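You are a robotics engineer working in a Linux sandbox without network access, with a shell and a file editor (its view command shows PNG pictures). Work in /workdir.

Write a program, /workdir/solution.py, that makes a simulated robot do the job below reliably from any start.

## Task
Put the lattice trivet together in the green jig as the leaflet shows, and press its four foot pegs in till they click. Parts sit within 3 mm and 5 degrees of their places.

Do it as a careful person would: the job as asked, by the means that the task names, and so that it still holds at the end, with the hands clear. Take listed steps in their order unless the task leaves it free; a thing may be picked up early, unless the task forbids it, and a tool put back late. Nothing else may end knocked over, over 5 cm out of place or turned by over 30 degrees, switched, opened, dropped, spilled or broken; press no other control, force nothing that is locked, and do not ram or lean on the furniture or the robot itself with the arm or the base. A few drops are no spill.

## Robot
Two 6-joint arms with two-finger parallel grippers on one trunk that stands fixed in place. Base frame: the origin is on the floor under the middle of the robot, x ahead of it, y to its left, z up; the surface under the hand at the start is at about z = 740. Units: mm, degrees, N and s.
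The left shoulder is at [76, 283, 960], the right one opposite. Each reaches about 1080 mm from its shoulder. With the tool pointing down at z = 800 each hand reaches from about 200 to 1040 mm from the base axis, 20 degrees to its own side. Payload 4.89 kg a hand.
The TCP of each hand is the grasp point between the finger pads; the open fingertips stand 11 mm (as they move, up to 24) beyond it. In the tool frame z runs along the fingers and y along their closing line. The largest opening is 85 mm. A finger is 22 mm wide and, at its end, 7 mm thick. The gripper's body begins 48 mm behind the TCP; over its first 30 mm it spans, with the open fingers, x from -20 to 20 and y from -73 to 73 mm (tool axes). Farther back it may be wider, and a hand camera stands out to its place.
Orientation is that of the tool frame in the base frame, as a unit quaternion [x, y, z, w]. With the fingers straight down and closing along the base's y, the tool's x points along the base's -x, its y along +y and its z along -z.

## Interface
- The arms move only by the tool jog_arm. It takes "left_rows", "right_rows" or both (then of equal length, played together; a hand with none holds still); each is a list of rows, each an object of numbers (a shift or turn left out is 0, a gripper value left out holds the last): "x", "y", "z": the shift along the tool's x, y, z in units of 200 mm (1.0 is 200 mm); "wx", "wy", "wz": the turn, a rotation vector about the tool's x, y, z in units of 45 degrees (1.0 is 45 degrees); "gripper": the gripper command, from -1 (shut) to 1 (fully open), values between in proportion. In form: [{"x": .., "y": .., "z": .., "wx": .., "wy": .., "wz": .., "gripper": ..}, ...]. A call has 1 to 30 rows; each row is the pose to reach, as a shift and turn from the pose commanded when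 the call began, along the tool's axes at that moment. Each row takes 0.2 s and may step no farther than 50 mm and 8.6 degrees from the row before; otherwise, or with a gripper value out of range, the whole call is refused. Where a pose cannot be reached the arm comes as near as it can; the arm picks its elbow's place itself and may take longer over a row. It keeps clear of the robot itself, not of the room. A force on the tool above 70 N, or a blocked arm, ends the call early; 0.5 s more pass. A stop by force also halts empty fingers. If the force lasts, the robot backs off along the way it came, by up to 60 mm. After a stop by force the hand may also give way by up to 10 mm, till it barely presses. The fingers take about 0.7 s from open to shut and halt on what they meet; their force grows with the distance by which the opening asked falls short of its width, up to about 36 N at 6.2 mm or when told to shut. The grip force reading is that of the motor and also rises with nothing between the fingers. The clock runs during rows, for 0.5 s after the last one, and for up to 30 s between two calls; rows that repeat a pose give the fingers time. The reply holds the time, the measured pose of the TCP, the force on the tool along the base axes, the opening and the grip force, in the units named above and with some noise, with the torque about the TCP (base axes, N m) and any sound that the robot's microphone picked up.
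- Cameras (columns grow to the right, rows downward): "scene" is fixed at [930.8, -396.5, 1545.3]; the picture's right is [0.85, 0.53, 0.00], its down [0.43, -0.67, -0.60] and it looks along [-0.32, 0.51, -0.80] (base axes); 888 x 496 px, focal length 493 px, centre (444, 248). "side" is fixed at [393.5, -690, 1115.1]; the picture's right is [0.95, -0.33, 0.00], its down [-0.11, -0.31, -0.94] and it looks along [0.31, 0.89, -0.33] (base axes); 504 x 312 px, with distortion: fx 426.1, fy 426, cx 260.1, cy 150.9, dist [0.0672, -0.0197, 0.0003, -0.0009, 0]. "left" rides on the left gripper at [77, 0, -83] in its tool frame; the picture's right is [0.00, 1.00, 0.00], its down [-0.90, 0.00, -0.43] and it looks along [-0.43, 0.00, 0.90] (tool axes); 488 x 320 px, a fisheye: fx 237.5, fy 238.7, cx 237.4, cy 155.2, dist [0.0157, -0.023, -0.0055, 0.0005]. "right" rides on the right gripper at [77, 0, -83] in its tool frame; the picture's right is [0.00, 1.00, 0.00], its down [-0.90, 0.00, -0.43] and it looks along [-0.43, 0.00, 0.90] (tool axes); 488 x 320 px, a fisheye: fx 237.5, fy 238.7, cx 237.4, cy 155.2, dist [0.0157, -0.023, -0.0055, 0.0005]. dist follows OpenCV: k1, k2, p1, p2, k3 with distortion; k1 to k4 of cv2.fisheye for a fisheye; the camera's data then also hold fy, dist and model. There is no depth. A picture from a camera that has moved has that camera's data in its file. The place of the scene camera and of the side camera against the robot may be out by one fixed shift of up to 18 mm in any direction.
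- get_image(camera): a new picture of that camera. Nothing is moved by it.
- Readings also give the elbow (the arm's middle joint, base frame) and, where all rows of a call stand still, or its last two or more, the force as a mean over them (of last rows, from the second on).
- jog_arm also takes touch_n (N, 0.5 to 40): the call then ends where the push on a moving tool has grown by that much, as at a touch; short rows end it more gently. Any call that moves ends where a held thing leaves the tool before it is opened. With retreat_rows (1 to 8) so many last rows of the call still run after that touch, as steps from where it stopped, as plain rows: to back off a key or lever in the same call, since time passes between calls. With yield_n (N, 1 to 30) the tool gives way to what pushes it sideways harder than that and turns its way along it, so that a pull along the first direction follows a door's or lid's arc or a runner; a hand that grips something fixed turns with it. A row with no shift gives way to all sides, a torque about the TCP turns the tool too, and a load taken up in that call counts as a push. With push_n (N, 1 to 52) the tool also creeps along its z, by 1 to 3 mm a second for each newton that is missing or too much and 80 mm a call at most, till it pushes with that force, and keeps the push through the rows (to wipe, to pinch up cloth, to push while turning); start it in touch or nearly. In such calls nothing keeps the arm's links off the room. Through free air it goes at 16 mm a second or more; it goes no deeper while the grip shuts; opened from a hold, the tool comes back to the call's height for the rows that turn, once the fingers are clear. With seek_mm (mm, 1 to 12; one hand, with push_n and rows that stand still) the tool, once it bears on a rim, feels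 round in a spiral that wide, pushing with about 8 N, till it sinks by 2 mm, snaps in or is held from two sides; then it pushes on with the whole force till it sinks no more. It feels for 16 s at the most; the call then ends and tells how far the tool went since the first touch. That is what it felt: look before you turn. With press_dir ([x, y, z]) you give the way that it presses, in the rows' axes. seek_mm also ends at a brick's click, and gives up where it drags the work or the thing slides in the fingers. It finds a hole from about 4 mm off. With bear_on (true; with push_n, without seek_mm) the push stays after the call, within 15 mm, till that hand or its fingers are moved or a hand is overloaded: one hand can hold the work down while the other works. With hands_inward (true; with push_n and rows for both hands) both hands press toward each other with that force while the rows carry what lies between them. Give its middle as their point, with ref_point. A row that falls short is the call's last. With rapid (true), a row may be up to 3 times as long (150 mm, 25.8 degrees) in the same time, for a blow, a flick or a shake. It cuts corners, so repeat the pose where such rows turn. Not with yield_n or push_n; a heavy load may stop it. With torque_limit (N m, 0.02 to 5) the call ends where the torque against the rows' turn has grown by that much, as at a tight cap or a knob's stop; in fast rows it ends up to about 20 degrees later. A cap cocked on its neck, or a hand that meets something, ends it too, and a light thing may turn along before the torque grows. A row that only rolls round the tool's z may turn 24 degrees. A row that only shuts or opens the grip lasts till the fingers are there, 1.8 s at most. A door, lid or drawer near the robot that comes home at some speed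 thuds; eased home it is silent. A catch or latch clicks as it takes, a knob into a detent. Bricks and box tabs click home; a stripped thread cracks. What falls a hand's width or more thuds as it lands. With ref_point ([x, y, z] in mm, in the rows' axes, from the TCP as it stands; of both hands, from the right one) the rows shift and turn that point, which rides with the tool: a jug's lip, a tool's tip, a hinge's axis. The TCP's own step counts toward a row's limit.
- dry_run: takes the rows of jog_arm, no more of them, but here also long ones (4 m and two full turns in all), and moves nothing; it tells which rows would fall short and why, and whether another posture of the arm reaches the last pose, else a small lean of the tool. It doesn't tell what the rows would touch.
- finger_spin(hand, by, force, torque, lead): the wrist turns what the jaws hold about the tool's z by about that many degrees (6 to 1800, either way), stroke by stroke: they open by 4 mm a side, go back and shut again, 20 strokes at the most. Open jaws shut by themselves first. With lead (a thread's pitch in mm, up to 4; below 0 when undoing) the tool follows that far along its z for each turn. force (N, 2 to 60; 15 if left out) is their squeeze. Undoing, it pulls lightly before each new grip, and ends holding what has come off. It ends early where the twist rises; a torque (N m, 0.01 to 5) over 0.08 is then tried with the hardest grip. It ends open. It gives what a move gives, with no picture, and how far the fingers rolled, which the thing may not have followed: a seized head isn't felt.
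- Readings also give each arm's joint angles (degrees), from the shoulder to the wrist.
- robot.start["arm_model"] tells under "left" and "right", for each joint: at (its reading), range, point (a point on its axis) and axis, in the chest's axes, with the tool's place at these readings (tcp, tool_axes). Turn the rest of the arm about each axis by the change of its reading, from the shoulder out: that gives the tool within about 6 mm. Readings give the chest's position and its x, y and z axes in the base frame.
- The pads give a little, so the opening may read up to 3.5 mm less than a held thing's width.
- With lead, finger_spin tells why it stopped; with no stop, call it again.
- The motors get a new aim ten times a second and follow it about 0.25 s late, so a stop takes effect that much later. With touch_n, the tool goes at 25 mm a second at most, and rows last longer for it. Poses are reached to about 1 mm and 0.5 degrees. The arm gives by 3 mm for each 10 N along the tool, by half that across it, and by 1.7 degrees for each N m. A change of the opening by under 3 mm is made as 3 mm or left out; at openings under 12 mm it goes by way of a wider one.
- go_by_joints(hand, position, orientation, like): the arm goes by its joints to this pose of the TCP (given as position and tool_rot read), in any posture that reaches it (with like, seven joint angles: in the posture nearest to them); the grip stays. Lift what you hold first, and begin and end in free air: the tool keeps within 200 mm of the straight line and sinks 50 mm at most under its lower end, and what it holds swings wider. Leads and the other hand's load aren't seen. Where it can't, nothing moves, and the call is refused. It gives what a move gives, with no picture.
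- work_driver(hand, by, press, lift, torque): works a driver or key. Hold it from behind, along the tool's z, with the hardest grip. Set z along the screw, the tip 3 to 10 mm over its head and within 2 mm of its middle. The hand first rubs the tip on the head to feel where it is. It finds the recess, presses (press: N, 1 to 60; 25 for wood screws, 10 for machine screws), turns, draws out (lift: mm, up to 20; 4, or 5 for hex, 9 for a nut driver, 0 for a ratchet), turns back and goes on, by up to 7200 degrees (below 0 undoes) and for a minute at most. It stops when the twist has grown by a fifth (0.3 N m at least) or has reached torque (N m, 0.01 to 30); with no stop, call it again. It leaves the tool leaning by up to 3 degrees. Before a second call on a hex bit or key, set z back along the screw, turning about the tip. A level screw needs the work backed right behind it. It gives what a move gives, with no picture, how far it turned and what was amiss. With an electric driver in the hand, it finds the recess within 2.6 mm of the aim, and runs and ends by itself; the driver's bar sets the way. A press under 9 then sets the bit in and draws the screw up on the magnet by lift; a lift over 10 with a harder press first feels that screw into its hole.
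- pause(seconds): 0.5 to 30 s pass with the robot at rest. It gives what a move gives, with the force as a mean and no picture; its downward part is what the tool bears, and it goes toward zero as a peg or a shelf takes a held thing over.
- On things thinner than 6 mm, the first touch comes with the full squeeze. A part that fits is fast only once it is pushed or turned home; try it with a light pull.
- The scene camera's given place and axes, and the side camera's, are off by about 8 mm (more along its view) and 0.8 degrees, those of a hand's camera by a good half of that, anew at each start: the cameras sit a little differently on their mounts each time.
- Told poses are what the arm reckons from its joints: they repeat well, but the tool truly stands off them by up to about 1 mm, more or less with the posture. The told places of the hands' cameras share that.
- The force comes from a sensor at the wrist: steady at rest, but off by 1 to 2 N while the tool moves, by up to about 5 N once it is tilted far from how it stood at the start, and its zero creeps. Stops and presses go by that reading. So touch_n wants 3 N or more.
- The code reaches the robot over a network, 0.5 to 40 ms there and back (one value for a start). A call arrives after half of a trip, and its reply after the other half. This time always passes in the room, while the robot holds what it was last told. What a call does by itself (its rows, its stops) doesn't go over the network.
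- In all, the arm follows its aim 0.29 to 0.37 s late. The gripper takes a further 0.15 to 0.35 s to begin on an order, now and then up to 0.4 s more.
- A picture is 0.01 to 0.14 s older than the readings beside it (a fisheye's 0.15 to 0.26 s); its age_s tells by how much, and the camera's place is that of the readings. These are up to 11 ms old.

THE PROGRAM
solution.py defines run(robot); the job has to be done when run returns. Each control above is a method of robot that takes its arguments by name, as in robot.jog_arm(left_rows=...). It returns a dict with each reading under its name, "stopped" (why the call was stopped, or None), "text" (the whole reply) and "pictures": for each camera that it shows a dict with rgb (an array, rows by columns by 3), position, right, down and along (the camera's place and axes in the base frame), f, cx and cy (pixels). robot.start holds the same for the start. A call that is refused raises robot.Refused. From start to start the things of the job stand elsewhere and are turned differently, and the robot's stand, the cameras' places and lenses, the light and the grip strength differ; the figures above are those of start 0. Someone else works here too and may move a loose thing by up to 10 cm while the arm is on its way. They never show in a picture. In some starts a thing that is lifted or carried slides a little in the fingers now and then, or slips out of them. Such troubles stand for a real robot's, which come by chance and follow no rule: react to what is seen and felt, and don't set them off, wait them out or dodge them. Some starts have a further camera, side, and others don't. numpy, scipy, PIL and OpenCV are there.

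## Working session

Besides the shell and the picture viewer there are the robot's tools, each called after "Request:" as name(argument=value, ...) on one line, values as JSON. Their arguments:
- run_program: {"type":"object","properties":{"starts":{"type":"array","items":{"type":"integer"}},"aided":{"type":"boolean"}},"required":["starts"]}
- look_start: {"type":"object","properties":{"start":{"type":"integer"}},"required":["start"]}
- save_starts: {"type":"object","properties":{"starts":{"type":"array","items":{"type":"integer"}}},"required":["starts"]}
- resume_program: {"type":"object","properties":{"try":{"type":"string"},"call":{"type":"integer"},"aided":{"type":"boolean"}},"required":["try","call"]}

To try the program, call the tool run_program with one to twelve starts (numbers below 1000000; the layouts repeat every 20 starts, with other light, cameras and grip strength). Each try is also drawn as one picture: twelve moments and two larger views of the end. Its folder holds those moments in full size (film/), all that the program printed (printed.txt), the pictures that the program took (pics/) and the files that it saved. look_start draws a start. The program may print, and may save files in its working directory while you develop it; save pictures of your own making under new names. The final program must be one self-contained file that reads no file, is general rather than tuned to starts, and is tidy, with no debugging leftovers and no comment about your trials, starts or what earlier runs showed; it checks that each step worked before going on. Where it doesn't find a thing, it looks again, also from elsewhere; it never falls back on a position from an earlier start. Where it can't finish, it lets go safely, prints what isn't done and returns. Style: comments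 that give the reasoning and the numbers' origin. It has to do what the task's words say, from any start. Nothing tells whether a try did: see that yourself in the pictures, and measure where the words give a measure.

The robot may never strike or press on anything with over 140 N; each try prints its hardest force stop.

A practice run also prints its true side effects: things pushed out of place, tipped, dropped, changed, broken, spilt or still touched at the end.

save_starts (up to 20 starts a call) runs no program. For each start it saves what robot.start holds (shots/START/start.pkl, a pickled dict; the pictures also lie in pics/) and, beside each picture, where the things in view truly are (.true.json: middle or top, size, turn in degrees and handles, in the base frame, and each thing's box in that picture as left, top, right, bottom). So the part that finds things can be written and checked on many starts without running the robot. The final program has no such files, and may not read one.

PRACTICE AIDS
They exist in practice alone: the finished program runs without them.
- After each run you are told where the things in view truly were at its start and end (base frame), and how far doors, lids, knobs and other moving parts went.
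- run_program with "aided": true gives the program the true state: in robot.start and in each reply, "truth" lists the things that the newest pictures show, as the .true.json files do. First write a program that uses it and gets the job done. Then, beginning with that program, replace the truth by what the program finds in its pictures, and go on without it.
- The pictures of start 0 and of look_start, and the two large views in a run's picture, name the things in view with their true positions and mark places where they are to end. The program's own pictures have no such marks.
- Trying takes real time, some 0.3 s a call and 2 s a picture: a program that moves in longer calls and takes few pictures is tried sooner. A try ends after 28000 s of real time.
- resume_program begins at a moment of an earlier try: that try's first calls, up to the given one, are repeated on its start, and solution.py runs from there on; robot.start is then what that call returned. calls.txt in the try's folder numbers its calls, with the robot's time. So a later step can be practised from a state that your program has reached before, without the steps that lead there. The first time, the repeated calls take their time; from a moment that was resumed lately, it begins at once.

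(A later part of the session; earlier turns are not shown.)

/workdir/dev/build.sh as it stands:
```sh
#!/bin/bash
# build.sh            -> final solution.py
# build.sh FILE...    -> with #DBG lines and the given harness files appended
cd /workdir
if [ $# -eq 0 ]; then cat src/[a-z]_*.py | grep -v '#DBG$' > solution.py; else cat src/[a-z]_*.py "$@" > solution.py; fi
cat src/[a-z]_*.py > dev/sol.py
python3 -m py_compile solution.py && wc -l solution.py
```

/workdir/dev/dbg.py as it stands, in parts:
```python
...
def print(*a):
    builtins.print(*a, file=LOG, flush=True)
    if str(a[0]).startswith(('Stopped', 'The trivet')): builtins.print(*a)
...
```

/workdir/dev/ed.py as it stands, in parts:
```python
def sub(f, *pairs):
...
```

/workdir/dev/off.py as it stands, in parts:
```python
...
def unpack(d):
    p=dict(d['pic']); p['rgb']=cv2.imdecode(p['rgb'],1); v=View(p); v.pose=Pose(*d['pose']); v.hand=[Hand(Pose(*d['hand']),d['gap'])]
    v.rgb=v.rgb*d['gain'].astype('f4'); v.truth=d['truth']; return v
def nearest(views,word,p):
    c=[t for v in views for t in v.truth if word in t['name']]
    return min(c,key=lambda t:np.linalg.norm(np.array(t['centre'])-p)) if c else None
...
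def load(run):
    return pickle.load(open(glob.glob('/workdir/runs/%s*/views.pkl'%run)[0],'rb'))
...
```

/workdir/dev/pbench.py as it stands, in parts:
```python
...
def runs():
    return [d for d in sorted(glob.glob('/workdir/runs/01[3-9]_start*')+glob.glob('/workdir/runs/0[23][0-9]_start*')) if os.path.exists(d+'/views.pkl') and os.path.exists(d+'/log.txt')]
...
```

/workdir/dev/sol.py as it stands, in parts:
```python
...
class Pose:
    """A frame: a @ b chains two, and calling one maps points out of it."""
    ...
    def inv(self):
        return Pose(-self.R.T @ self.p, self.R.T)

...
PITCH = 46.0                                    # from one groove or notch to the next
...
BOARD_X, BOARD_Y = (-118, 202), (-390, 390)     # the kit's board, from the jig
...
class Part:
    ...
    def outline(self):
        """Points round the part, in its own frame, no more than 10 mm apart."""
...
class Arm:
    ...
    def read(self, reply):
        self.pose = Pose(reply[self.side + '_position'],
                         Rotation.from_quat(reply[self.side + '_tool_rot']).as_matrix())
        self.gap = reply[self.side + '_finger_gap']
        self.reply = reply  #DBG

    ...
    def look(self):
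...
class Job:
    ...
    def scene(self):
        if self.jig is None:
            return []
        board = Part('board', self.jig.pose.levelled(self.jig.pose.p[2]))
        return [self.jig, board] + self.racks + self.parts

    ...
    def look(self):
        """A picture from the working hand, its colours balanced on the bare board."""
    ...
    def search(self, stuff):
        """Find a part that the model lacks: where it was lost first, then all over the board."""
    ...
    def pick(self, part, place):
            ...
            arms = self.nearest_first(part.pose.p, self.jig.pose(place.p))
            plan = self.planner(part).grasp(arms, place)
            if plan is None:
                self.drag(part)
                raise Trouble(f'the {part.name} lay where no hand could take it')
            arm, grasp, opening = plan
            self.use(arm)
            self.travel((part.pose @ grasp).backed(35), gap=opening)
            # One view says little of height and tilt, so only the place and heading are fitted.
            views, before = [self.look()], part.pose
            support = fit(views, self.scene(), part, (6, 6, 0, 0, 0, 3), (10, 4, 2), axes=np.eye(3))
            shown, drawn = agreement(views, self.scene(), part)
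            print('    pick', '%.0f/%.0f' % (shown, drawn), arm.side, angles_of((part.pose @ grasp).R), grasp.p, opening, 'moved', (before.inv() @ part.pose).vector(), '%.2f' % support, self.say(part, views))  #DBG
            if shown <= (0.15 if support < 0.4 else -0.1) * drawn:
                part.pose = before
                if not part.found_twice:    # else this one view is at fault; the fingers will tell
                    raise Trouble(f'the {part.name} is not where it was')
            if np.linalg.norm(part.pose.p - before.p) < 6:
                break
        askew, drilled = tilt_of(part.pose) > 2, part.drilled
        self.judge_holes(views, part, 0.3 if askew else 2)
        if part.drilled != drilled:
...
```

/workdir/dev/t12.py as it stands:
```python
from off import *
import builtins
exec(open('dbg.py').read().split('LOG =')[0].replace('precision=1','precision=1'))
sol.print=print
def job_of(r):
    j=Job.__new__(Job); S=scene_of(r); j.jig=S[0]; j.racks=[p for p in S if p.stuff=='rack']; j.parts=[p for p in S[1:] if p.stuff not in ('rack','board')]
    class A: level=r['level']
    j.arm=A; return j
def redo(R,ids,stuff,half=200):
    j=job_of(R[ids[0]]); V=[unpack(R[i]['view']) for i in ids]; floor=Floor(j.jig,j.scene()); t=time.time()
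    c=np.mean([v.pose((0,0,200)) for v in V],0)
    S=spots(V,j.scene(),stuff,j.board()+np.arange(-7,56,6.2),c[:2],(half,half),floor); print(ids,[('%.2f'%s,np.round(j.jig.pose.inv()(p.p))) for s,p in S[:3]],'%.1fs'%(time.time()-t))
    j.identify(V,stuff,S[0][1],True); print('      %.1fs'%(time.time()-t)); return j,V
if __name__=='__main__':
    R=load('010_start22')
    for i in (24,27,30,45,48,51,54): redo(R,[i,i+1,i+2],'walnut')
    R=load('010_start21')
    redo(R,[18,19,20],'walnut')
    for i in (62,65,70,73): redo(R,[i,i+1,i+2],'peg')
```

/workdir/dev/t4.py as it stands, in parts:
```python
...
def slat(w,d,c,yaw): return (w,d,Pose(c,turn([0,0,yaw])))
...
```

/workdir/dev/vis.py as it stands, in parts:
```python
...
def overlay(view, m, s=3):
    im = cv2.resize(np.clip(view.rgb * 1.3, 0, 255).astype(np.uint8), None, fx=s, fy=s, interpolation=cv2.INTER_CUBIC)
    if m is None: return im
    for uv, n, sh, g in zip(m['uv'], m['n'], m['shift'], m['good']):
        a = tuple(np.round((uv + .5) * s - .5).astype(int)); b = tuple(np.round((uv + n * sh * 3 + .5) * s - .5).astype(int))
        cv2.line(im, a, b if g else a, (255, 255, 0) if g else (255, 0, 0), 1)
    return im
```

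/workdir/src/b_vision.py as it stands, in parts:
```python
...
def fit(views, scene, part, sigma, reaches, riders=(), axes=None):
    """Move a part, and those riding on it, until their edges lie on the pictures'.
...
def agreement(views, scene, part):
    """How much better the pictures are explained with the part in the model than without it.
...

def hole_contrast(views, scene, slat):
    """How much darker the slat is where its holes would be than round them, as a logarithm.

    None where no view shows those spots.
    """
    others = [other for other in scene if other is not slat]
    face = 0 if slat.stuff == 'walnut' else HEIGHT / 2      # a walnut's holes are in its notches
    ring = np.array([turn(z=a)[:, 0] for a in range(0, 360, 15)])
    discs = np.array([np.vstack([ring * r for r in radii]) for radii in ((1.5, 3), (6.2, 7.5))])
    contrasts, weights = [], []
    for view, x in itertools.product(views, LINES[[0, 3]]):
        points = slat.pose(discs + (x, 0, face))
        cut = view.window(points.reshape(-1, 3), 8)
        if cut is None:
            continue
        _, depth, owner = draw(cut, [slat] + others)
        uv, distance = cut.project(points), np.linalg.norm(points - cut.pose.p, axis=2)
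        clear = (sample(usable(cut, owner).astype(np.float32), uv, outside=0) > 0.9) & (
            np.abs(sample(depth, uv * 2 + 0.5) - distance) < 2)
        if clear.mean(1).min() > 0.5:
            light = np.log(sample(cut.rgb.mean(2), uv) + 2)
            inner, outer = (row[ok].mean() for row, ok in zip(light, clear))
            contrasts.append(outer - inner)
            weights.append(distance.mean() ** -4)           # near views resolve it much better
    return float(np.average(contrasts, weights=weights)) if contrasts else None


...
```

```bash
cd /workdir/dev; python3 - <<'EOF'
from ed import sub
sub('b_vision.py', "def hole_contrast(views", '''def slide_lengthwise(views, scene, slat):
    """Follow a slat that was pushed along its length, which leaves its long edges where they were.

    It may have been moved by 100 mm; from within 5 mm, a fit finds its ends.
    """
    start, (shown, drawn) = slat.pose, agreement(views, scene, slat)
    gains = {start: shown + 0.02 * drawn}       # less than that is noise
    for x in range(-100, 101, 10):
        slat.pose = start @ Pose((x, 0, 0))
        gains[slat.pose] = agreement(views, scene, slat)[0]
    slat.pose = max(gains, key=gains.get)


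def hole_contrast(views''')
sub('e_job.py', """            # One view says little of height and tilt, so only the place and heading are fitted.
            views, before = [self.look()], part.pose
""", """            views, before = [self.look()], part.pose
            if part.stuff != 'peg':
                slide_lengthwise(views, self.scene(), part)
            # One view says little of height and tilt, so only the place and heading are fitted.
""")
EOF
cat ../src/[a-z]_*.py > sol.py
cat > pbench2.py <<'EOF'
from pbench import *
def one(d):
    R=pickle.load(open(d+'/views.pkl','rb')); kind=view=None; out=[]; rng=np.random.default_rng(len(R)+1)
    for l in open(d+'/log.txt'):
        m=re.search(r'\[view (\d+)\]',l)
        if m: view=int(m.group(1))
        if l.startswith('=='): kind=[k for k in('walnut','maple','peg') if k in l][0]
        m=re.match(r'\s+pick (-?\d+)/(\d+) .*\] (\d\.\d\d) @\[([^\]]*)\].*err \[([^\]]*)\]',l)
        if not m or kind=='peg' or view>=len(R): continue
        j=job_of(R[view]); v=unpack(R[view]['view']); at=j.jig.pose(np.array(m.group(4).split(),float))
        part=min([p for p in j.parts if p.stuff==kind],key=lambda p:np.linalg.norm(p.pose.p-at)); S=j.scene()
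        p0=part.pose; t=nearest([v],kind+' slat',part.pose.p); F=lambda:fit([v],S,part,(6,6,0,0,0,3),(10,4,2),axes=np.eye(3))
        F(); e_old=part.pose.inv()(t['centre']); part.pose=p0
        t0=time.time(); slide_lengthwise([v],S,part); dt=time.time()-t0; slid=p0.inv()(part.pose.p)[0]
        e_new=e_old
        if abs(slid)>1: F(); e_new=part.pose.inv()(t['centre'])
        sim=None
        if rng.random()<.25 and np.linalg.norm(e_old)<4:
            dx=rng.uniform(8,95)*rng.choice([-1,1]); part.pose=p0@Pose((dx,0,0)); slide_lengthwise([v],S,part); F(); sim=dx,part.pose.inv()(t['centre'])[0]
        out.append((d[14:],view,kind,slid,e_old,e_new,sim,dt))
    return out
if __name__=='__main__':
    cv2.setNumThreads(1)
    with mp.Pool(2) as P: out=sum(P.map(one,runs(),1),[])
    pickle.dump(out,open('/tmp/pb2.pkl','wb')); print(len(out),'time',np.mean([o[7] for o in out]))
    for o in out:
        if abs(o[3])>1: print(o[:3],'%.0f'%o[3],o[4],o[5])
    s=np.array([o[6] for o in out if o[6]]); print(len(s),np.percentile(abs(s[:,1]),[50,90,95,99,100])); print(s[abs(s[:,1])>2.5].T)
EOF
time OMP_NUM_THREADS=1 timeout 570 python3 pbench2.py
```

```text
1046 time 0.5874794211032058
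('013_start72', 59, 'maple') -10 [-7.1 -2.7  4.6] [ 1.8 -2.7  4.6]
('013_start74', 56, 'maple') 10 [8.3 0.6 1.5] [-0.5  0.6  1.8]
('013_start74', 67, 'maple') -100 [16.9 51.3  0. ] [120.5  42.9   0. ]
('013_start75', 49, 'maple') 10 [10.8  0.7  0.2] [-0.2  0.7  0.1]
('013_start75', 60, 'maple') 100 [11.8  9.4 -0.5] [-92.    9.2  -0.5]
('013_start78', 17, 'walnut') -100 [-57.1   5.1  -0.5] [45.9  5.3 -0.5]
('013_start78', 107, 'walnut') 20 [13.8 -0.5 -6.9] [-9.8 -0.6 -6.7]
('013_start78', 146, 'walnut') 20 [17.9 -1.  -8.9] [-5.8 -1.  -8.9]
('013_start82', 85, 'walnut') 10 [18.5  0.6 -0.3] [ 0.4  0.5 -0.5]
('013_start82', 89, 'walnut') 10 [11.2  0.  -1.8] [ 0.3 -0.1 -1.8]
('013_start82', 93, 'walnut') 10 [10.6 -0.5  0.2] [-0.5 -0.6  0.2]
('013_start82', 97, 'walnut') 10 [10.7 -0.1  0. ] [-0.3 -0.3  0.1]
('016_start111', 405, 'maple') 100 [  69.2 -149.1   70.9] [ -24.5 -151.5   72.1]
('016_start112', 90, 'maple') 30 [28.2 -0.2 -2.2] [-1.3 -0.2 -2.2]
('016_start115', 29, 'walnut') -100 [18.7 64.6 -0.6] [118.7  64.6  -0.6]
('016_start115', 37, 'walnut') 50 [45.7 -0.2 -1.4] [-0.3 -0.2 -1.4]
('016_start115', 52, 'walnut') 90 [-0.5  0.   0.4] [-93.6  -0.1   1.4]
('016_start116', 40, 'walnut') 100 [-22.6  58.6  -1.1] [-117.4   56.3   -1.1]
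('016_start116', 96, 'maple') -30 [-30.3  -0.1  -0.6] [ 0.7 -0.2 -0.6]
('016_start118', 17, 'walnut') -60 [ -4.6 -56.2  -0.3] [ 49.9 -56.5  -0.3]
('016_start118', 40, 'walnut') -30 [-40.2  -0.9  -0.2] [-0.1 -0.9 -0.2]
('017_start124', 29, 'walnut') 100 [-15.   80.4   0. ] [-115.    80.4    0. ]
('017_start126', 74, 'maple') 30 [25.9  0.1  1.2] [-0.2  0.1  1.2]
('017_start131', 20, 'walnut') 100 [ -2.2 -58.2  -1.1] [-92.3 -60.4  -1.1]
('017_start131', 28, 'walnut') 20 [18.  -0.7  0.3] [-0.5 -0.7  0.3]
('017_start138', 30, 'walnut') 100 [  0.9 -56.3  -0.9] [-99.3 -52.2  -0.9]
('018_start141', 32, 'walnut') -100 [-39.1 -36.9  -1.3] [ 59.7 -36.   -1.3]
('018_start144', 26, 'walnut') -100 [-2.4 95.8 -1.6] [96.2 95.5 -1.6]
('018_start149', 54, 'maple') 50 [45.9 -0.8 -0.3] [-0.2 -0.8 -0.3]
('018_start149', 99, 'maple') 50 [46.3 -0.2 -0.2] [ 0.3 -0.2 -0.2]
('019_start150', 81, 'maple') -100 [14.7 67.1 -0.5] [112.9  66.8  -0.5]
('019_start155', 73, 'maple') -100 [ 5.9 64.9 -0.2] [97.1 74.  -0.2]
('019_start158', 44, 'maple') -100 [ -0.1 -50.    0.6] [102.3 -50.8   0.6]
('028_start1010', 32, 'maple') -100 [ -0.5 -55.    0.8] [102.9 -54.4   0.8]
('028_start1055', 32, 'maple') -100 [ -5.5 -55.9   0.5] [101.1 -59.9   0.5]
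('028_start1055', 41, 'maple') 10 [-0.2  0.1  0.5] [-0.2  0.1  0.5]
('028_start1092', 32, 'maple') -100 [  0.4 -56.8  -0.7] [ 96.  -55.3  -0.7]
('028_start1137', 20, 'walnut') 100 [  4.2 -59.8  -0.7] [-95.8 -59.8  -0.7]
('032_start220', 17, 'walnut') 60 [56.9 -1.7 -0.5] [-0.4 -0.3 -0.5]
('032_start220', 41, 'maple') -100 [-61.4 -23.9  -0.9] [ 37.4 -24.1  -0.9]
('032_start220', 53, 'maple') 100 [-43.6  78.3  -0.9] [-154.7   67.3   -0.9]
('032_start221', 17, 'walnut') 60 [57.2 -0.7 -0.3] [-0.2 -0.2 -0.3]
('032_start221', 38, 'maple') -100 [-56.6  30.2  -0.7] [37.5 29.9 -0.7]
('032_start222', 20, 'walnut') 100 [ 29.1 -44.5  -0. ] [-72.8 -42.6  -0. ]
('032_start222', 32, 'walnut') 100 [13.2 59.8 -0. ] [-82.6  58.9  -0. ]
('032_start222', 50, 'maple') -100 [-22.4 -77.3  -0.2] [ 76.8 -73.7  -0.2]
('032_start223', 26, 'walnut') -100 [ -8.1 -86.1  -0.1] [101.4 -82.8  -0.1]
('032_start223', 41, 'maple') 100 [-20.5 -49.7   0.3] [-118.3  -47.     0.3]
('032_start224', 17, 'walnut') 100 [72.7 10.  -0.1] [-28.7  11.9  -0.1]
('032_start224', 44, 'maple') 100 [58.6 59.3  0.2] [-41.4  59.6   0.2]
('032_start225', 17, 'walnut') 100 [57.6 -0.1 -0.3] [-45.8   0.2  -0.3]
('032_start225', 44, 'maple') 100 [-43.1 -20.2   0.2] [-147.8  -21.9    0.2]
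('032_start225', 56, 'maple') -100 [  0.2 -55.4   0.2] [100.4 -56.1   0.2]
('032_start226', 20, 'walnut') 100 [ 4.4 38.6 -0.6] [-94.8  39.4  -0.6]
('032_start226', 38, 'maple') -100 [-91.   32.9  -0.4] [ 9.2 30.9 -0.4]
('032_start227', 17, 'walnut') -100 [99.7 29.8 -0.7] [195.4  29.2  -0.7]
('032_start227', 34, 'walnut') -100 [-45.6  46.2  -0.7] [45.7 45.4 -0.7]
('032_start227', 46, 'maple') -100 [-86.5 -19.3  -0.2] [ 13.7 -19.5  -0.2]
261 [ 0.3  0.9  1.5 45.9 47.2]
[[-15.3 -45.7 -43.3  23.7  14.7 -44.2 -26.2 -87.8  62.3  93.7  34.6  41.4  44. ]
 [-45.8  46.   44.9   6.1  47.2  -5.4 -46.    7.8   7.5 -45.7 -45.6   9.6   5.4]]
real	7m42.532s
user	14m48.107s
sys	0m1.468s
```

```bash
cd /workdir/dev; cat > t43.py <<'EOF'
from pbench import *
ims=[]
for d,view in (('016_start115',52),('032_start225',17),('013_start78',17),('028_start1055',41)):
    R=load(d); L=open('/workdir/runs/%s/log.txt'%d).read().split('\n'); i=[k for k,l in enumerate(L) if '[view %d]'%view in l][0]; print(L[i+1])
    at=re.search(r'@\[([^\]]*)\]',L[i+1]).group(1)
    j=job_of(R[view]); v=unpack(R[view]['view']); at=j.jig.pose(np.array(at.split(),float))
    part=min([p for p in j.parts if p.stuff!='peg'],key=lambda p:np.linalg.norm(p.pose.p-at)); S=j.scene()
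    ims.append(cv2.resize(overlay(v,S,.8),None,fx=1.5,fy=1.5)); p0=part.pose; A=[]
    dr=agreement([v],S,part)[1]
    for x in range(-100,101,5):
        part.pose=p0@Pose((x,0,0)); A.append(agreement([v],S,part)[0]/dr*100)
    print(np.round(A).astype(int))
cv2.imwrite('/tmp/o.png',np.vstack([np.hstack(ims[:2]),np.hstack(ims[2:])])[...,::-1])
EOF
OMP_NUM_THREADS=1 python3 t43.py
```

```text
    pick -140/2515 left [ 1.7 17.7 -0.1] [ 0.  0. 22.] 36 moved [ 0.2  0.3 -0.1 -0.   0.  -0.1] 0.57 @[-121.   69.    5.] tilt 18 err [ 0.6 -0.1 -0.3] tt 18
[-11  -9  -8  -8  -7  -5  -4  -4  -5  -5  -1   3   0   0   0   1   2   3   6  12  17  12   9   9   9   9  10  10  14  20  18  17  17  17  18  20  23  24  26  24  19]
    pick 204/2568 left [89.3 -0.  -0. ] [ 0.  0. 22.] 36 moved [-0.7 -5.  -0.   0.  -0.   1.8] 0.22 @[ -5. 303.  -2.] tilt 0 err [ 0.8 57.6  0.3] tt 0
[-22 -23 -23 -21 -20 -21 -19 -19 -20 -18 -16 -15 -15 -13 -14 -14 -12 -13 -11 -10  -7  -6  -5  -5  -5  -6  -5  -4  -2   0   1   3   2   1   2   2   2   2   3   2   3]
    pick -729/2578 left [-88.8   0.    0. ] [ 0.  0. 22.] 36 moved [ 0.3  2.  -0.   0.  -0.  -0.8] 0.06 @[ -5. 245.  -3.] tilt 0 err [-53.9   0.    0.5] tt 0
[ -6  -8  -7  -8  -8  -8  -7  -7  -6  -5  -8  -9 -11 -13 -14 -14 -15 -15 -15 -17 -17 -18 -17 -17 -17 -17 -16 -15 -15 -17 -17 -18 -17 -17 -17 -18 -19 -20 -23 -23 -23]
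    pick 1341/2285 right [88.1 -0.  -0. ] [ 0.  0. 22.] 36 moved [11.7 -0.9 -0.  -0.   0.   0. ] 1.00 @[ 121. -309.   -4.] tilt 0 err [ 0.1  0.2 -0.5] tt 0
[29 30 31 32 33 34 36 37 38 39 40 41 42 42 43 44 44 44 45 46 48 50 54 53 51 49 47 45 43 40 38 36 34 31 29 27 25 23 21 20 19]
```

View /tmp/o.png

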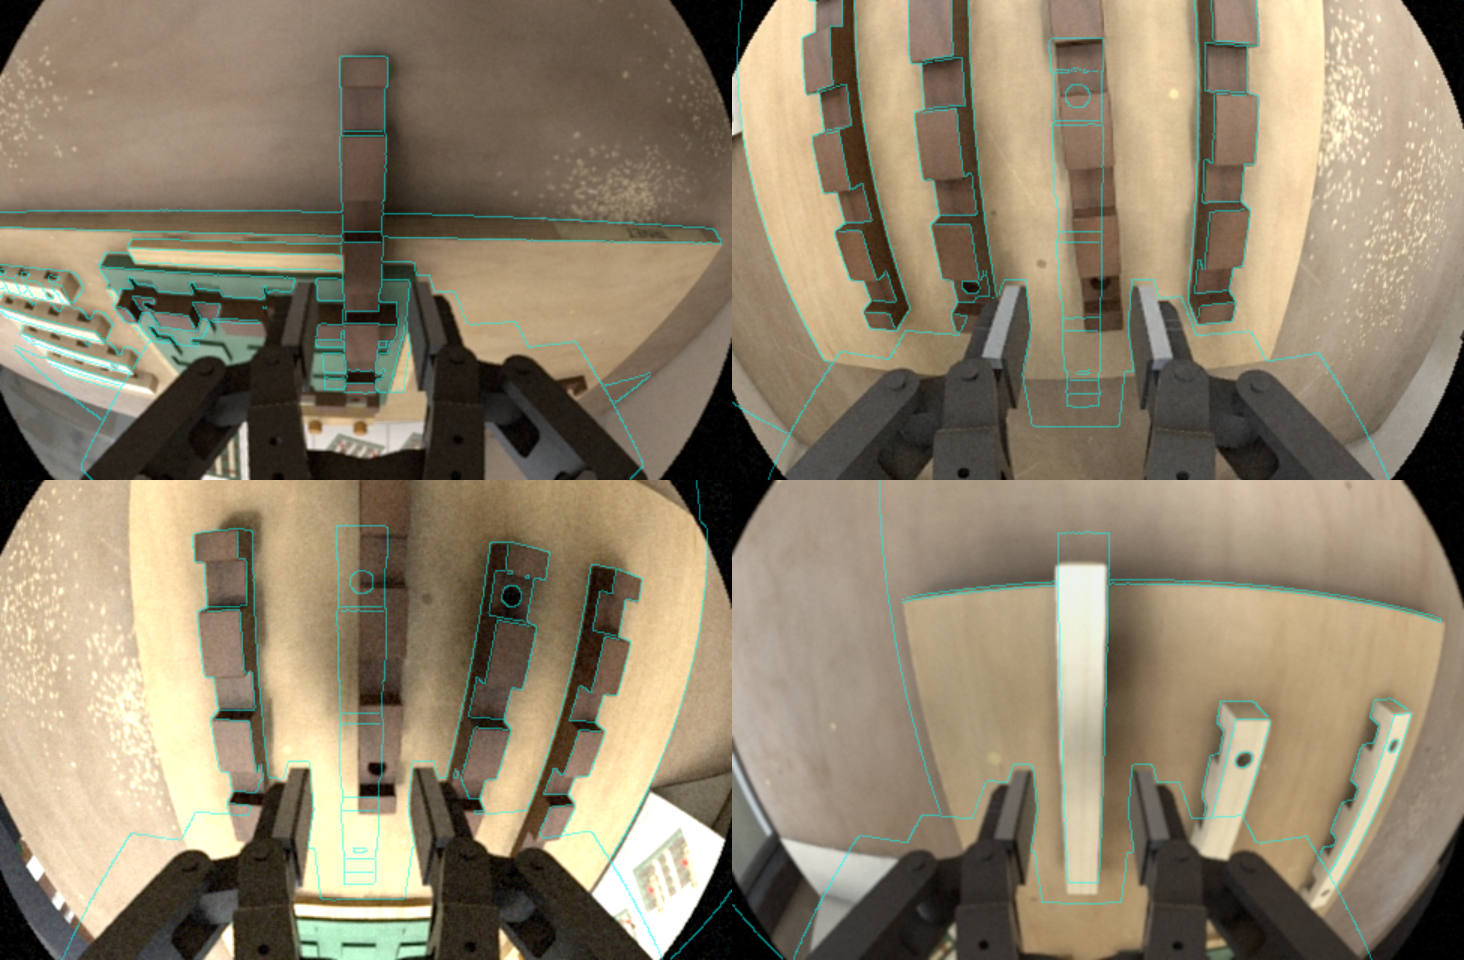

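```bash
cd /workdir/dev; python3 - <<'EOF'
from ed import sub
sub('b_vision.py', ("def slide_lengthwise(","def hole_contrast(views"), '''def follow(views, scene, part):
    """Fit a loose part that may have been pushed, and give the support.

    One view says little of height and tilt, so only the place and heading are fitted.
    A slat's long edges fit wherever it lies along them, so it is also tried up to 100 mm
    that way. It is moved only if both its edges and its faces then show better.
    """
    def settle(pose):
        part.pose = pose
        return fit(views, scene, part, (6, 6, 0, 0, 0, 3), (10, 4, 2), axes=np.eye(3)), part.pose

    def shown(pose):
        part.pose = pose
        return agreement(views, scene, part)[0]

    support, pose = settle(part.pose)
    if part.stuff != 'peg':
        noise = 0.02 * agreement(views, scene, part)[1]
        slid = max((pose @ Pose((step * PITCH / 5, 0, 0)) for step in range(-11, 12)), key=shown)
        if shown(slid) > max(shown(pose), 0) + noise:
            support, pose = max((support, pose), settle(slid), key=lambda result: result[0])
    part.pose = pose
    return support


''')
sub('e_job.py', """            if part.stuff != 'peg':
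                slide_lengthwise(views, self.scene(), part)
            # One view says little of height and tilt, so only the place and heading are fitted.
            support = fit(views, self.scene(), part, (6, 6, 0, 0, 0, 3), (10, 4, 2), axes=np.eye(3))
""", """            support = follow(views, self.scene(), part)
""")
s=open('pbench2.py').read()
s=s.replace("""        F(); e_old=part.pose.inv()(t['centre']); part.pose=p0
        t0=time.time(); slide_lengthwise([v],S,part); dt=time.time()-t0; slid=p0.inv()(part.pose.p)[0]
        e_new=e_old
        if abs(slid)>1: F(); e_new=part.pose.inv()(t['centre'])
""","""        s0=F(); e_old=part.pose.inv()(t['centre']); p1=part.pose; part.pose=p0
        t0=time.time(); s1=follow([v],S,part); dt=time.time()-t0; slid=p1.inv()(part.pose.p)[0]
        e_new=part.pose.inv()(t['centre']); e_old=np.r_[e_old,s0*100]; e_new=np.r_[e_new,s1*100]
""").replace("np.linalg.norm(e_old)<4","np.linalg.norm(e_old[:3])<4").replace("slide_lengthwise([v],S,part); F(); sim","follow([v],S,part); sim").replace("rng.random()<.25","rng.random()<.2")
open('pbench2.py','w').write(s)
EOF
cat ../src/[a-z]_*.py > sol.py; (OMP_NUM_THREADS=1 python3 pbench2.py > /tmp/pb2.txt 2>&1 &) ; sleep 570; cat /tmp/pb2.txt
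```

```text
(no output)
```

```bash
for i in $(seq 50); do pgrep -f pbench2.py >/dev/null || break; sleep 10; done; cat /tmp/pb2.txt
```

```text
1046 time 0.7948069048201377
('013_start72', 59, 'maple') -9 [-7.1 -2.7  4.6 62.5] [ 1.8 -2.7  4.6 66.2]
('013_start74', 56, 'maple') 9 [ 8.3  0.6  1.5 88.1] [ -0.5   0.6   1.6 100. ]
('013_start75', 49, 'maple') 11 [10.8  0.7  0.2 79.8] [-0.2  0.7 -0.1 87.2]
('013_start78', 17, 'walnut') -57 [-57.1   5.1  -0.5  10. ] [-0.1 -0.1 -0.5 84.7]
('013_start78', 146, 'walnut') 24 [17.9 -1.  -8.9 54.2] [-5.9 -1.  -8.8 62. ]
('013_start82', 85, 'walnut') 19 [18.5  0.6 -0.3 41.7] [-0.4  0.6 -0.3 48. ]
('013_start82', 89, 'walnut') 11 [11.2  0.  -1.8 27. ] [ 0.3 -0.1 -1.8 32.9]
('013_start82', 93, 'walnut') 11 [10.6 -0.5  0.2 21.8] [-0.4 -0.6  0.2 25.3]
('013_start82', 97, 'walnut') 11 [10.7 -0.1  0.  23.8] [-0.3 -0.3  0.1 27.1]
('016_start112', 90, 'maple') 30 [28.2 -0.2 -2.2 52.4] [-1.3 -0.2 -2.2 68.9]
('016_start115', 37, 'walnut') 46 [45.7 -0.2 -1.4 63.3] [-0.3 -0.2 -1.4 72.7]
('016_start115', 52, 'walnut') 92 [-0.5  0.   0.4 56.7] [-92.9  -0.1   0.6  82.5]
('016_start116', 96, 'maple') -51 [-30.3  -0.1  -0.6  75.1] [20.8 -0.2 -0.6 81.7]
('016_start118', 40, 'walnut') -40 [-40.2  -0.9  -0.2  35.1] [-0.3 -0.9 -0.2 47.7]
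('017_start126', 74, 'maple') 26 [25.9  0.1  1.2 74.3] [-0.2  0.1  1.2 77.7]
('017_start131', 28, 'walnut') 19 [18.  -0.7  0.3 44.4] [-0.5 -0.7  0.3 60.6]
('018_start149', 54, 'maple') 46 [45.9 -0.8 -0.3 58.3] [-0.2 -0.8 -0.3 93.6]
('018_start149', 99, 'maple') 46 [46.3 -0.2 -0.2 50.6] [ 0.3 -0.2 -0.2 94.1]
('032_start220', 17, 'walnut') 57 [56.9 -1.7 -0.5 21.9] [-0.4 -0.3 -0.5 66.3]
('032_start221', 17, 'walnut') 57 [57.2 -0.7 -0.3 17.2] [-0.2 -0.  -0.3 69.3]
('032_start225', 17, 'walnut') 57 [57.6 -0.1 -0.3 21.7] [ 0.2  0.2 -0.3 85.5]
206 [ 0.3  0.8  1.2 56.6 94. ]
[[ 79.5 -30.8 -93.8  41.6  47.1  62.3  93.7]
 [ -6.8  37.7  94.  -41.2   7.5 -57.4 -91.5]]
```

```bash
cd /workdir/dev; python3 - <<'EOF'
from ed import sub
sub('b_vision.py', """    A slat's long edges fit wherever it lies along them, so it is also tried up to 100 mm
    that way. It is moved only if both its edges and its faces then show better.
""","""    A slat's long edges fit wherever it lies along them, so a level one is also tried up to
    100 mm that way. It is moved only if both its edges and its faces then show better.
""", """    if part.stuff != 'peg':
        noise""", """    if part.stuff != 'peg' and abs(pose.R[2, 0]) < 0.05:
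        noise""")
EOF
cat ../src/[a-z]_*.py > sol.py
cat > pbench3.py <<'EOF'
# level slats that are where the model has them and overhang the board: margin against a false slide
from pbench import *
def one(d):
    R=pickle.load(open(d+'/views.pkl','rb')); kind=view=None; out=[]
    for l in open(d+'/log.txt'):
        m=re.search(r'\[view (\d+)\]',l)
        if m: view=int(m.group(1))
        if l.startswith('=='): kind=[k for k in('walnut','maple','peg') if k in l][0]
        m=re.match(r'\s+pick (-?\d+)/(\d+) .*\] (\d\.\d\d) @\[([^\]]*)\].*err \[([^\]]*)\]',l)
        if not m or kind=='peg' or view>=len(R): continue
        j=job_of(R[view]); at=j.jig.pose(np.array(m.group(4).split(),float))
        part=min([p for p in j.parts if p.stuff==kind],key=lambda p:np.linalg.norm(p.pose.p-at)); S=j.scene()
        q=j.jig.pose.inv()(part.pose(part.outline()))
        over=max(BOARD_X[0]-q[:,0].min(),q[:,0].max()-BOARD_X[1],abs(q[:,1]).max()-390)
        if over<0 or abs(part.pose.R[2,0])>.05: continue
        v=unpack(R[view]['view']); t=nearest([v],kind+' slat',part.pose.p); fit([v],S,part,(6,6,0,0,0,3),(10,4,2),axes=np.eye(3)); p0=part.pose
        if np.linalg.norm(p0.p-t['centre'])>4: continue
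        a,dr=agreement([v],S,part); A=[]
        for k in list(range(-11,0))+list(range(1,12)):
            part.pose=p0@Pose((k*9.2,0,0)); A.append(agreement([v],S,part)[0])
        out.append((d[14:],view,kind,round(over),round(a/dr,2),round((max(A)-a)/dr,3)))
    return out
if __name__=='__main__':
    cv2.setNumThreads(1)
    with mp.Pool(2) as P: out=sum(P.map(one,runs(),1),[])
    print(len(out))
    for o in sorted(out,key=lambda o:-o[5])[:40]: print(o)
EOF
OMP_NUM_THREADS=1 timeout 570 python3 pbench3.py
```

```text
49
('016_start116', 101, 'maple', 7, np.float32(0.63), np.float32(-0.034))
('028_start1055', 41, 'maple', 21, np.float32(0.59), np.float32(-0.038))
('013_start78', 211, 'maple', 68, np.float32(0.7), np.float32(-0.043))
('028_start1055', 42, 'maple', 9, np.float32(0.58), np.float32(-0.046))
('017_start138', 38, 'walnut', 1, np.float32(0.18), np.float32(-0.049))
('013_start82', 167, 'walnut', 47, np.float32(0.29), np.float32(-0.05))
('013_start82', 48, 'walnut', 47, np.float32(0.29), np.float32(-0.053))
('013_start82', 151, 'walnut', 47, np.float32(0.31), np.float32(-0.053))
('013_start82', 155, 'walnut', 47, np.float32(0.31), np.float32(-0.053))
('013_start82', 40, 'walnut', 47, np.float32(0.32), np.float32(-0.054))
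('013_start82', 127, 'walnut', 47, np.float32(0.31), np.float32(-0.054))
('013_start76', 83, 'maple', 76, np.float32(0.54), np.float32(-0.055))
('013_start82', 71, 'walnut', 48, np.float32(0.31), np.float32(-0.055))
('013_start82', 135, 'walnut', 47, np.float32(0.31), np.float32(-0.055))
('013_start82', 44, 'walnut', 47, np.float32(0.31), np.float32(-0.056))
('013_start82', 79, 'walnut', 48, np.float32(0.32), np.float32(-0.056))
('013_start82', 36, 'walnut', 47, np.float32(0.3), np.float32(-0.057))
('013_start82', 131, 'walnut', 47, np.float32(0.32), np.float32(-0.057))
('013_start82', 63, 'walnut', 47, np.float32(0.32), np.float32(-0.058))
('013_start82', 103, 'walnut', 47, np.float32(0.31), np.float32(-0.058))
('013_start82', 115, 'walnut', 47, np.float32(0.3), np.float32(-0.058))
('013_start82', 123, 'walnut', 47, np.float32(0.29), np.float32(-0.058))
('013_start82', 143, 'walnut', 47, np.float32(0.31), np.float32(-0.058))
('013_start82', 163, 'walnut', 47, np.float32(0.3), np.float32(-0.059))
('013_start82', 32, 'walnut', 47, np.float32(0.31), np.float32(-0.06))
('013_start82', 111, 'walnut', 47, np.float32(0.31), np.float32(-0.06))
('013_start82', 147, 'walnut', 48, np.float32(0.32), np.float32(-0.06))
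('013_start82', 75, 'walnut', 47, np.float32(0.31), np.float32(-0.061))
('013_start82', 139, 'walnut', 47, np.float32(0.31), np.float32(-0.061))
('013_start82', 52, 'walnut', 47, np.float32(0.31), np.float32(-0.063))
('013_start82', 159, 'walnut', 47, np.float32(0.3), np.float32(-0.063))
('013_start82', 107, 'walnut', 47, np.float32(0.31), np.float32(-0.064))
('013_start82', 119, 'walnut', 47, np.float32(0.31), np.float32(-0.064))
('013_start82', 67, 'walnut', 48, np.float32(0.31), np.float32(-0.065))
('018_start144', 69, 'maple', 25, np.float32(0.65), np.float32(-0.067))
('019_start158', 73, 'maple', 53, np.float32(0.54), np.float32(-0.079))
('013_start72', 71, 'maple', 15, np.float32(0.43), np.float32(-0.082))
('013_start72', 77, 'maple', 12, np.float32(0.43), np.float32(-0.082))
('013_start78', 151, 'walnut', 53, np.float32(0.29), np.float32(-0.084))
('013_start78', 32, 'walnut', 1, np.float32(0.34), np.float32(-0.086))
```

```bash
cd /workdir; dev/build.sh dev/dbg.py
```

```text
1908 solution.py
```

Request:
run_program(starts=[233,236], aided=true)

```text
start 233: the program ran to its end; ended at 773 s after 367 calls; force stops 0; side effects: none; picture: runs/036_start233/film.png
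truly, at the start (base frame, mm): drilled walnut slat middle [746.0, 365.0, 769.0], turned -88.0 degrees; drilled maple slat middle [802.0, -125.0, 769.0], turned -92.0 degrees; plain walnut slat middle [690.0, 365.0, 769.0], turned -89.0 degrees; plain maple slat middle [858.0, -125.0, 769.0], turned -91.0 degrees; plain walnut slat middle [858.0, 365.0, 769.0], turned -91.0 degrees; plain maple slat middle [746.0, -125.0, 769.0], turned -89.0 degrees; drilled walnut slat middle [802.0, 365.0, 769.0], turned -92.0 degrees; drilled maple slat middle [690.0, -125.0, 769.0], turned -88.0 degrees; foot peg middle [908.0, 195.0, 774.0], turned -90.0 degrees; foot peg middle [908.0, 145.0, 774.0], turned -90.0 degrees; foot peg middle [908.0, 95.0, 774.0], turned -90.0 degrees; foot peg middle [908.0, 45.0, 774.0], turned -90.0 degrees; trivet jig middle [753.0, 120.0, 766.0], turned -90.0 degrees; trivet kit board middle [795.0, 120.0, 757.0], turned -90.0 degrees
truly, at the end (base frame, mm): drilled walnut slat middle [685.0, 120.0, 778.0], turned -90.0 degrees; drilled maple slat middle [754.0, 189.0, 777.0], turned 0.0 degrees; plain walnut slat middle [731.0, 120.0, 777.0], turned -90.0 degrees; plain maple slat middle [754.0, 97.0, 777.0], turned 180.0 degrees; plain walnut slat middle [777.0, 120.0, 777.0], turned -90.0 degrees; plain maple slat middle [754.0, 143.0, 777.0], turned 0.0 degrees; drilled walnut slat middle [823.0, 119.0, 778.0], turned -90.0 degrees; drilled maple slat middle [753.0, 51.0, 777.0], turned 0.0 degrees; foot peg middle [823.0, 188.0, 785.0], turned -91.0 degrees; foot peg middle [685.0, 189.0, 785.0], turned -91.0 degrees; foot peg middle [685.0, 51.0, 785.0], turned -90.0 degrees; foot peg middle [823.0, 50.0, 785.0], turned -90.0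 degrees; oak drawer pull middle [505.0, -590.0, 754.0], turned 87.0 degrees; walnut candle block middle [585.0, -600.0, 754.0], turned 98.0 degrees; beech door wedge middle [670.0, -590.0, 754.0], turned 94.0 degrees
The trivet is together and its four pegs are home.

start 236: the program ran to its end; ended at 695 s after 343 calls; force stops 0; side effects: none; picture: runs/036_start236/film.png
truly, at the start (base frame, mm): drilled walnut slat middle [646.0, 265.0, 769.0], turned -88.0 degrees; drilled maple slat middle [702.0, -225.0, 769.0], turned -92.0 degrees; plain walnut slat middle [590.0, 265.0, 769.0], turned -89.0 degrees; plain maple slat middle [758.0, -225.0, 769.0], turned -91.0 degrees; plain walnut slat middle [758.0, 265.0, 769.0], turned -91.0 degrees; plain maple slat middle [646.0, -225.0, 769.0], turned -89.0 degrees; drilled walnut slat middle [702.0, 265.0, 769.0], turned -92.0 degrees; drilled maple slat middle [590.0, -225.0, 769.0], turned -88.0 degrees; foot peg middle [808.0, 95.0, 774.0], turned -90.0 degrees; foot peg middle [808.0, 45.0, 774.0], turned -90.0 degrees; foot peg middle [808.0, -5.0, 774.0], turned -90.0 degrees; foot peg middle [808.0, -55.0, 774.0], turned -90.0 degrees; trivet jig middle [653.0, 20.0, 766.0], turned -90.0 degrees; trivet kit board middle [695.0, 20.0, 757.0], turned -90.0 degrees
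truly, at the end (base frame, mm): drilled walnut slat middle [723.0, 20.0, 778.0], turned -90.0 degrees; drilled maple slat middle [654.0, 89.0, 777.0], turned 180.0 degrees; plain walnut slat middle [631.0, 20.0, 777.0], turned -90.0 degrees; plain maple slat middle [654.0, -3.0, 777.0], turned -180.0 degrees; plain walnut slat middle [677.0, 20.0, 777.0], turned -90.0 degrees; plain maple slat middle [654.0, 43.0, 777.0], turned 0.0 degrees; drilled walnut slat middle [585.0, 20.0, 778.0], turned -90.0 degrees; drilled maple slat middle [654.0, -49.0, 777.0], turned 0.0 degrees; foot peg middle [723.0, 89.0, 785.0], turned -90.0 degrees; foot peg middle [585.0, 89.0, 785.0], turned -89.0 degrees; foot peg middle [585.0, -49.0, 785.0], turned -90.0 degrees; foot peg middle [723.0, -49.0, 785.0], turned -89.0 degrees; oak drawer pull middle [405.0, -690.0, 754.0], turned 87.0 degrees; walnut candle block middle [485.0, -700.0, 754.0], turned 98.0 degrees; beech door wedge middle [570.0, -690.0, 754.0], turned 94.0 degrees
The trivet is together and its four pegs are home.
```

```bash
cd /workdir/runs; for s in 233 236; do echo "## $s"; grep -E 'trying|pick|  load|^==' 036_start$s/log.txt | grep -v peg | cut -c1-200 | awk '/^==/ && /maple/ {p=1} p' | head -36; grep trying 036_start$s/log.txt; done
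```

```text
## 233
== plain maple slat [ 0. 23.] time 256.9
    pick 1676/2402 left [-89.4  -0.   -0. ] [ 0.  0. 22.] 36 moved [-0.7  0.3  0.  -0.   0.  -0.5] 1.00 @[  -6. -245.   -3.] tilt 0 err [0.7 0.4 0.6] tt 0
      load 1 [-0.2  0.1  0. ] [-0. -0. -0.] 1.00 @[-1. 23. 35.] tilt 0 err [ 0.3  0.3 -0.2] tt 0 gap 18.0
      load 1 [-0.1  0.   0. ] [-0. -0. -0.] 1.00 @[-1. 23. 31.] tilt 0 err [ 0.2  0.6 -0.1] tt 0 gap 18.0
== plain maple slat [  0. -23.] time 306.3
    pick 1349/2415 right [89.5 -0.   0. ] [ 0.  0. 22.] 36 moved [ 0.5 -0.1 -0.  -0.  -0.  -0.1] 1.00 @[ 105. -246.   -2.] tilt 0 err [ 0.5 -0.5  0.6] tt 0
      load 1 [ 0.  0. -0.] [ 0.  -0.   0.1] 1.00 @[  0. -22.  36.] tilt 0 err [ 0.4  0.1 -0.2] tt 0 gap 18.0
      load 1 [ 0.  0. -0.] [ 0. -0.  0.] 1.00 @[  1. -22.  32.] tilt 0 err [ 0.1 -0.6 -0.2] tt 0 gap 18.0
== drilled maple slat [ 0. 69.] time 357.6
    pick 1066/2103 right [88. 10. -0.] [-3.8  0.  21.7] 36 moved [ 0.3 -0.1  0.  -0.  -0.  -0. ] 0.99 @[  47. -245.   -2.] tilt 0 err [0.6 0.  0.6] tt 0
the drilled maple slat has to be laid down and taken anew; trying again
== drilled maple slat [ 0. 69.] time 410.7
    pick 1159/2115 right [90.6 10.   0. ] [ 3.8 -0.  21.7] 36 moved [ 0.7  0.4  0.  -0.   0.   0.1] 0.94 @[  52. -247.   -2.] tilt 0 err [ 0.1 -0.5  0.6] tt 0
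the drilled maple slat has to be laid down and taken anew; trying again
== drilled maple slat [ 0. 69.] time 484.1
    pick 1028/2120 right [90.2 10.   0. ] [ 3.8 -0.  21.7] 36 moved [ 0.3  0.2  0.  -0.   0.  -0. ] 0.98 @[  49. -245.   -2.] tilt 0 err [ 0.2 -0.5  0.6] tt 0
      load 1 [-0.   0.1  0. ] [0.  0.  0.3] 0.99 @[-0. 70. 35.] tilt 0 err [ 1.  -0.3 -0.4] tt 0 gap 18.0
      load 1 [-0. -0.  0.] [0. 0. 0.] 0.98 @[ 1. 69. 32.] tilt 0 err [ 0.5 -0.8 -0.2] tt 1 gap 18.0
== drilled maple slat [  0. -69.] time 550.8
    pick 1291/2369 right [-87.5   0.   -0. ] [ 0.  0. 22.] 36 moved [ 0.7  0.3 -0.  -0.  -0.  -0.1] 1.00 @[ -65. -245.   -1.] tilt 0 err [ 0.8 -0.4  0.6] tt 0
      load 1 [-0.1  0.2  0. ] [0.  0.  0.4] 0.98 @[  1. -69.  35.] tilt 0 err [ 1.  -0.   0.2] tt 0 gap 18.0
      load 1 [-0.  0.  0.] [0. 0. 0.] 0.99 @[  1. -69.  31.] tilt 0 err [ 0.8 -0.1 -0.4] tt 0 gap 18.0
    pick 114/233 left [ 0. 10.  0.] [-3.3  0.  18.7] 34 moved [1.2 0.6 0.  0.  0.  0. ] 0.99 @[155. -75.   1.] tilt 0 err [0.8 0.7 0.1] tt 0
      load 1 [-0.4  0.8 -0. ] [ 0. -0. -0.] 0.81 @[ 68. -70.  40.] tilt 0 err [-0.4  0.9 -0.3] tt 2 gap 16.1
      load 1 [ 1. -0.  0.] [0. 0. 0.] 0.45 @[ 69. -70.  36.] tilt 0 err [ 0.9  0.9 -0.4] tt 2 gap 16.1
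    pick 118/235 left [-0.3 10.   0. ] [-3.3  0.  18.7] 34 moved [ 1.2  1.   0.   0.   0.  -0.3] 1.00 @[155. -25.   1.] tilt 0 err [0.5 0.9 0.1] tt 0
      load 1 [0.2 0.1 0. ] [0. 0. 0.] 0.89 @[-69. -68.  40.] tilt 0 err [0.1 0.7 0. ] tt 0 gap 16.1
      load 1 [ 0.3 -0.  -0. ] [ 0. -0.  0.] 1.00 @[-69. -69.  36.] tilt 0 err [ 0.3  0.1 -0.5] tt 0 gap 16.1
    pick 71/225 left [-0. -0. -0.] [ 0.  0. 19.] 34 moved [ 1.3 -0.3  0.  -0.   0.  -0. ] 0.91 @[155.  76.   1.] tilt 0 err [0.7 0.5 0.1] tt 0
      load 1 [ 0.1  0.1 -0. ] [ 0.  0. -0.] 1.00 @[69. 69. 40.] tilt 0 err [ 0.8 -0.1 -0.9] tt 1 gap 16.1
      load 1 [ 0.   0.1 -0. ] [-0. -0. -0.] 0.92 @[69. 69. 36.] tilt 0 err [ 0.9 -0.1  0.4] tt 1 gap 16.1
    pick 91/228 left [-0.1 -0.  -0. ] [ 0.  0. 19.] 34 moved [ 1.8 -0.4  0.  -0.   0.  -0.1] 0.97 @[155.  26.   2.] tilt 0 err [0.8 0.8 0.1] tt 0
      load 1 [-0.  0. -0.] [-0. -0.  0.] 1.00 @[-69.  69.  40.] tilt 0 err [ 0.2  0.5 -0.1] tt 0 gap 16.1
      load 1 [ 0.  0. -0.] [-0.  0.  0.] 0.94 @[-69.  69.  36.] tilt 0 err [ 0.7  0.7 -0.2] tt 0 gap 16.1
the drilled maple slat has to be laid down and taken anew; trying again
the drilled maple slat has to be laid down and taken anew; trying again
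## 236
== plain maple slat [ 0. 23.] time 324.8
    pick 1282/2302 right [-89.2  -0.   -0. ] [ 0.  0. 22.] 36 moved [ 0.8  0.1 -0.  -0.   0.  -0.2] 1.00 @[  -8. -245.   -3.] tilt 0 err [ 0.1 -0.  -0.2] tt 0
      load 1 [-0.  0. -0.] [ 0. -0.  0.] 0.98 @[ 1. 22. 35.] tilt 0 err [ 0.5  1.4 -1. ] tt 0 gap 18.1
      load 1 [-0.  0. -0.] [ 0. -0. -0.] 0.99 @[ 1. 23. 31.] tilt 0 err [ 0.   0.4 -1.1] tt 0 gap 18.1
== plain maple slat [  0. -23.] time 377.8
    pick 1246/2299 right [89.3 -0.   0. ] [ 0.  0. 22.] 36 moved [-0.4  0.  -0.  -0.  -0.  -0.2] 1.00 @[ 105. -245.   -3.] tilt 0 err [ 0.2  1.  -0.2] tt 0
      load 1 [-0.1  0.  -0. ] [ 0.  -0.  -0.1] 1.00 @[  0. -24.  35.] tilt 0 err [-0.5  1.1 -0.2] tt 0 gap 18.1
      load 1 [-0.1 -0.  -0. ] [ 0. -0. -0.] 1.00 @[  0. -23.  31.] tilt 0 err [-0.6  0.4 -0.3] tt 0 gap 18.1
== drilled maple slat [ 0. 69.] time 426.6
    pick 1082/2310 right [87.8 -0.  -0. ] [ 0.  0. 22.] 36 moved [ 0.3 -0.4 -0.  -0.   0.  -0.1] 0.98 @[  48. -245.   -3.] tilt 0 err [ 0.   1.  -0.2] tt 0
      load 1 [-0.2  0.   0. ] [ 0. -0. -0.] 0.98 @[-0. 69. 35.] tilt 0 err [ 0.1  0.7 -1.1] tt 0 gap 18.1
      load 1 [-0. -0.  0.] [-0. -0. -0.] 0.99 @[-0. 69. 31.] tilt 0 err [ 0.3  0.6 -1.3] tt 0 gap 18.1
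== drilled maple slat [  0. -69.] time 477.7
    pick 1099/2300 right [-87.7  -0.   -0. ] [ 0.  0. 22.] 36 moved [ 0.1  0.2 -0.  -0.   0.  -0.1] 1.00 @[ -64. -245.   -2.] tilt 0 err [ 0.   0.5 -0.2] tt 0
      load 1 [0.  0.1 0. ] [-0.   0.   0.1] 0.96 @[  0. -69.  35.] tilt 0 err [ 0.   0.9 -1. ] tt 0 gap 18.1
      load 1 [-0. -0.  0.] [-0. -0. -0.] 0.96 @[  0. -69.  32.] tilt 0 err [ 0.1  0.8 -0.6] tt 0 gap 18.1
    pick 77/226 right [-0.1 -0.  -0. ] [ 0.  0. 19.] 34 moved [ 0.4  0.6  0.  -0.   0.  -0.1] 0.76 @[154. -75.   2.] tilt 0 err [-0.   0.9 -0.7] tt 0
      load 1 [ 0.1  0.1 -0. ] [0. 0. 0.] 0.47 @[ 70. -68.  39.] tilt 0 err [ 0.3  0.5 -0.6] tt 0 gap 15.9
      load 1 [ 0.  0. -0.] [-0.  0.  0.] 0.47 @[ 69. -69.  36.] tilt 0 err [-0.2  0.3 -1.2] tt 0 gap 15.9
    pick 83/227 right [ 0.1 -0.  -0. ] [ 0.  0. 19.] 34 moved [ 0.7  0.3  0.  -0.   0.   0.1] 0.75 @[154. -25.   2.] tilt 0 err [ 0.   1.  -0.7] tt 0
      load 1 [ 0.4 -0.2  0. ] [-0.  0.  0.] 0.90 @[-68. -70.  40.] tilt 1 err [ 0.3  0.7 -1.5] tt 1 gap 15.9
      load 1 [ 0.1  0.1 -0. ] [-0. -0. -0.] 0.92 @[-68. -69.  36.] tilt 0 err [ 0.2  0.6 -1.4] tt 1 gap 15.9
    pick 74/227 left [ 0.1 -0.   0. ] [ 0.  0. 19.] 34 moved [0.8 0.5 0.  0.  0.  0.1] 0.79 @[155.  74.   3.] tilt 0 err [ 0.4 -0.  -0.6] tt 0
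      load 1 [ 0.1 -0.  -0. ] [-0.  0. -0.] 0.89 @[68. 71. 38.] tilt 0 err [ 0.3  0.4 -1.2] tt 0 gap 15.9
      load 1 [ 0.1  0.1 -0. ] [-0.  0. -0.] 0.96 @[69. 70. 35.] tilt 0 err [ 0.8 -0.6 -1.5] tt 0 gap 15.9
    pick 81/226 left [-0.3 -0.   0. ] [ 0.  0. 19.] 34 moved [ 0.2  0.2  0.   0.   0.  -0.3] 0.94 @[154.  25.   2.] tilt 0 err [ 0.4 -0.2 -0.6] tt 0
      load 1 [-0.2  0.1 -0. ] [-0. -0.  0.] 1.00 @[-69.  69.  39.] tilt 1 err [-0.2 -0.1 -0.3] tt 1 gap 15.9
      load 1 [-0.  0. -0.] [-0.  0.  0.] 0.96 @[-69.  69.  35.] tilt 1 err [-0.3 -0.2 -0.4] tt 1 gap 15.9
the drilled walnut slat is not where it was; trying again
```

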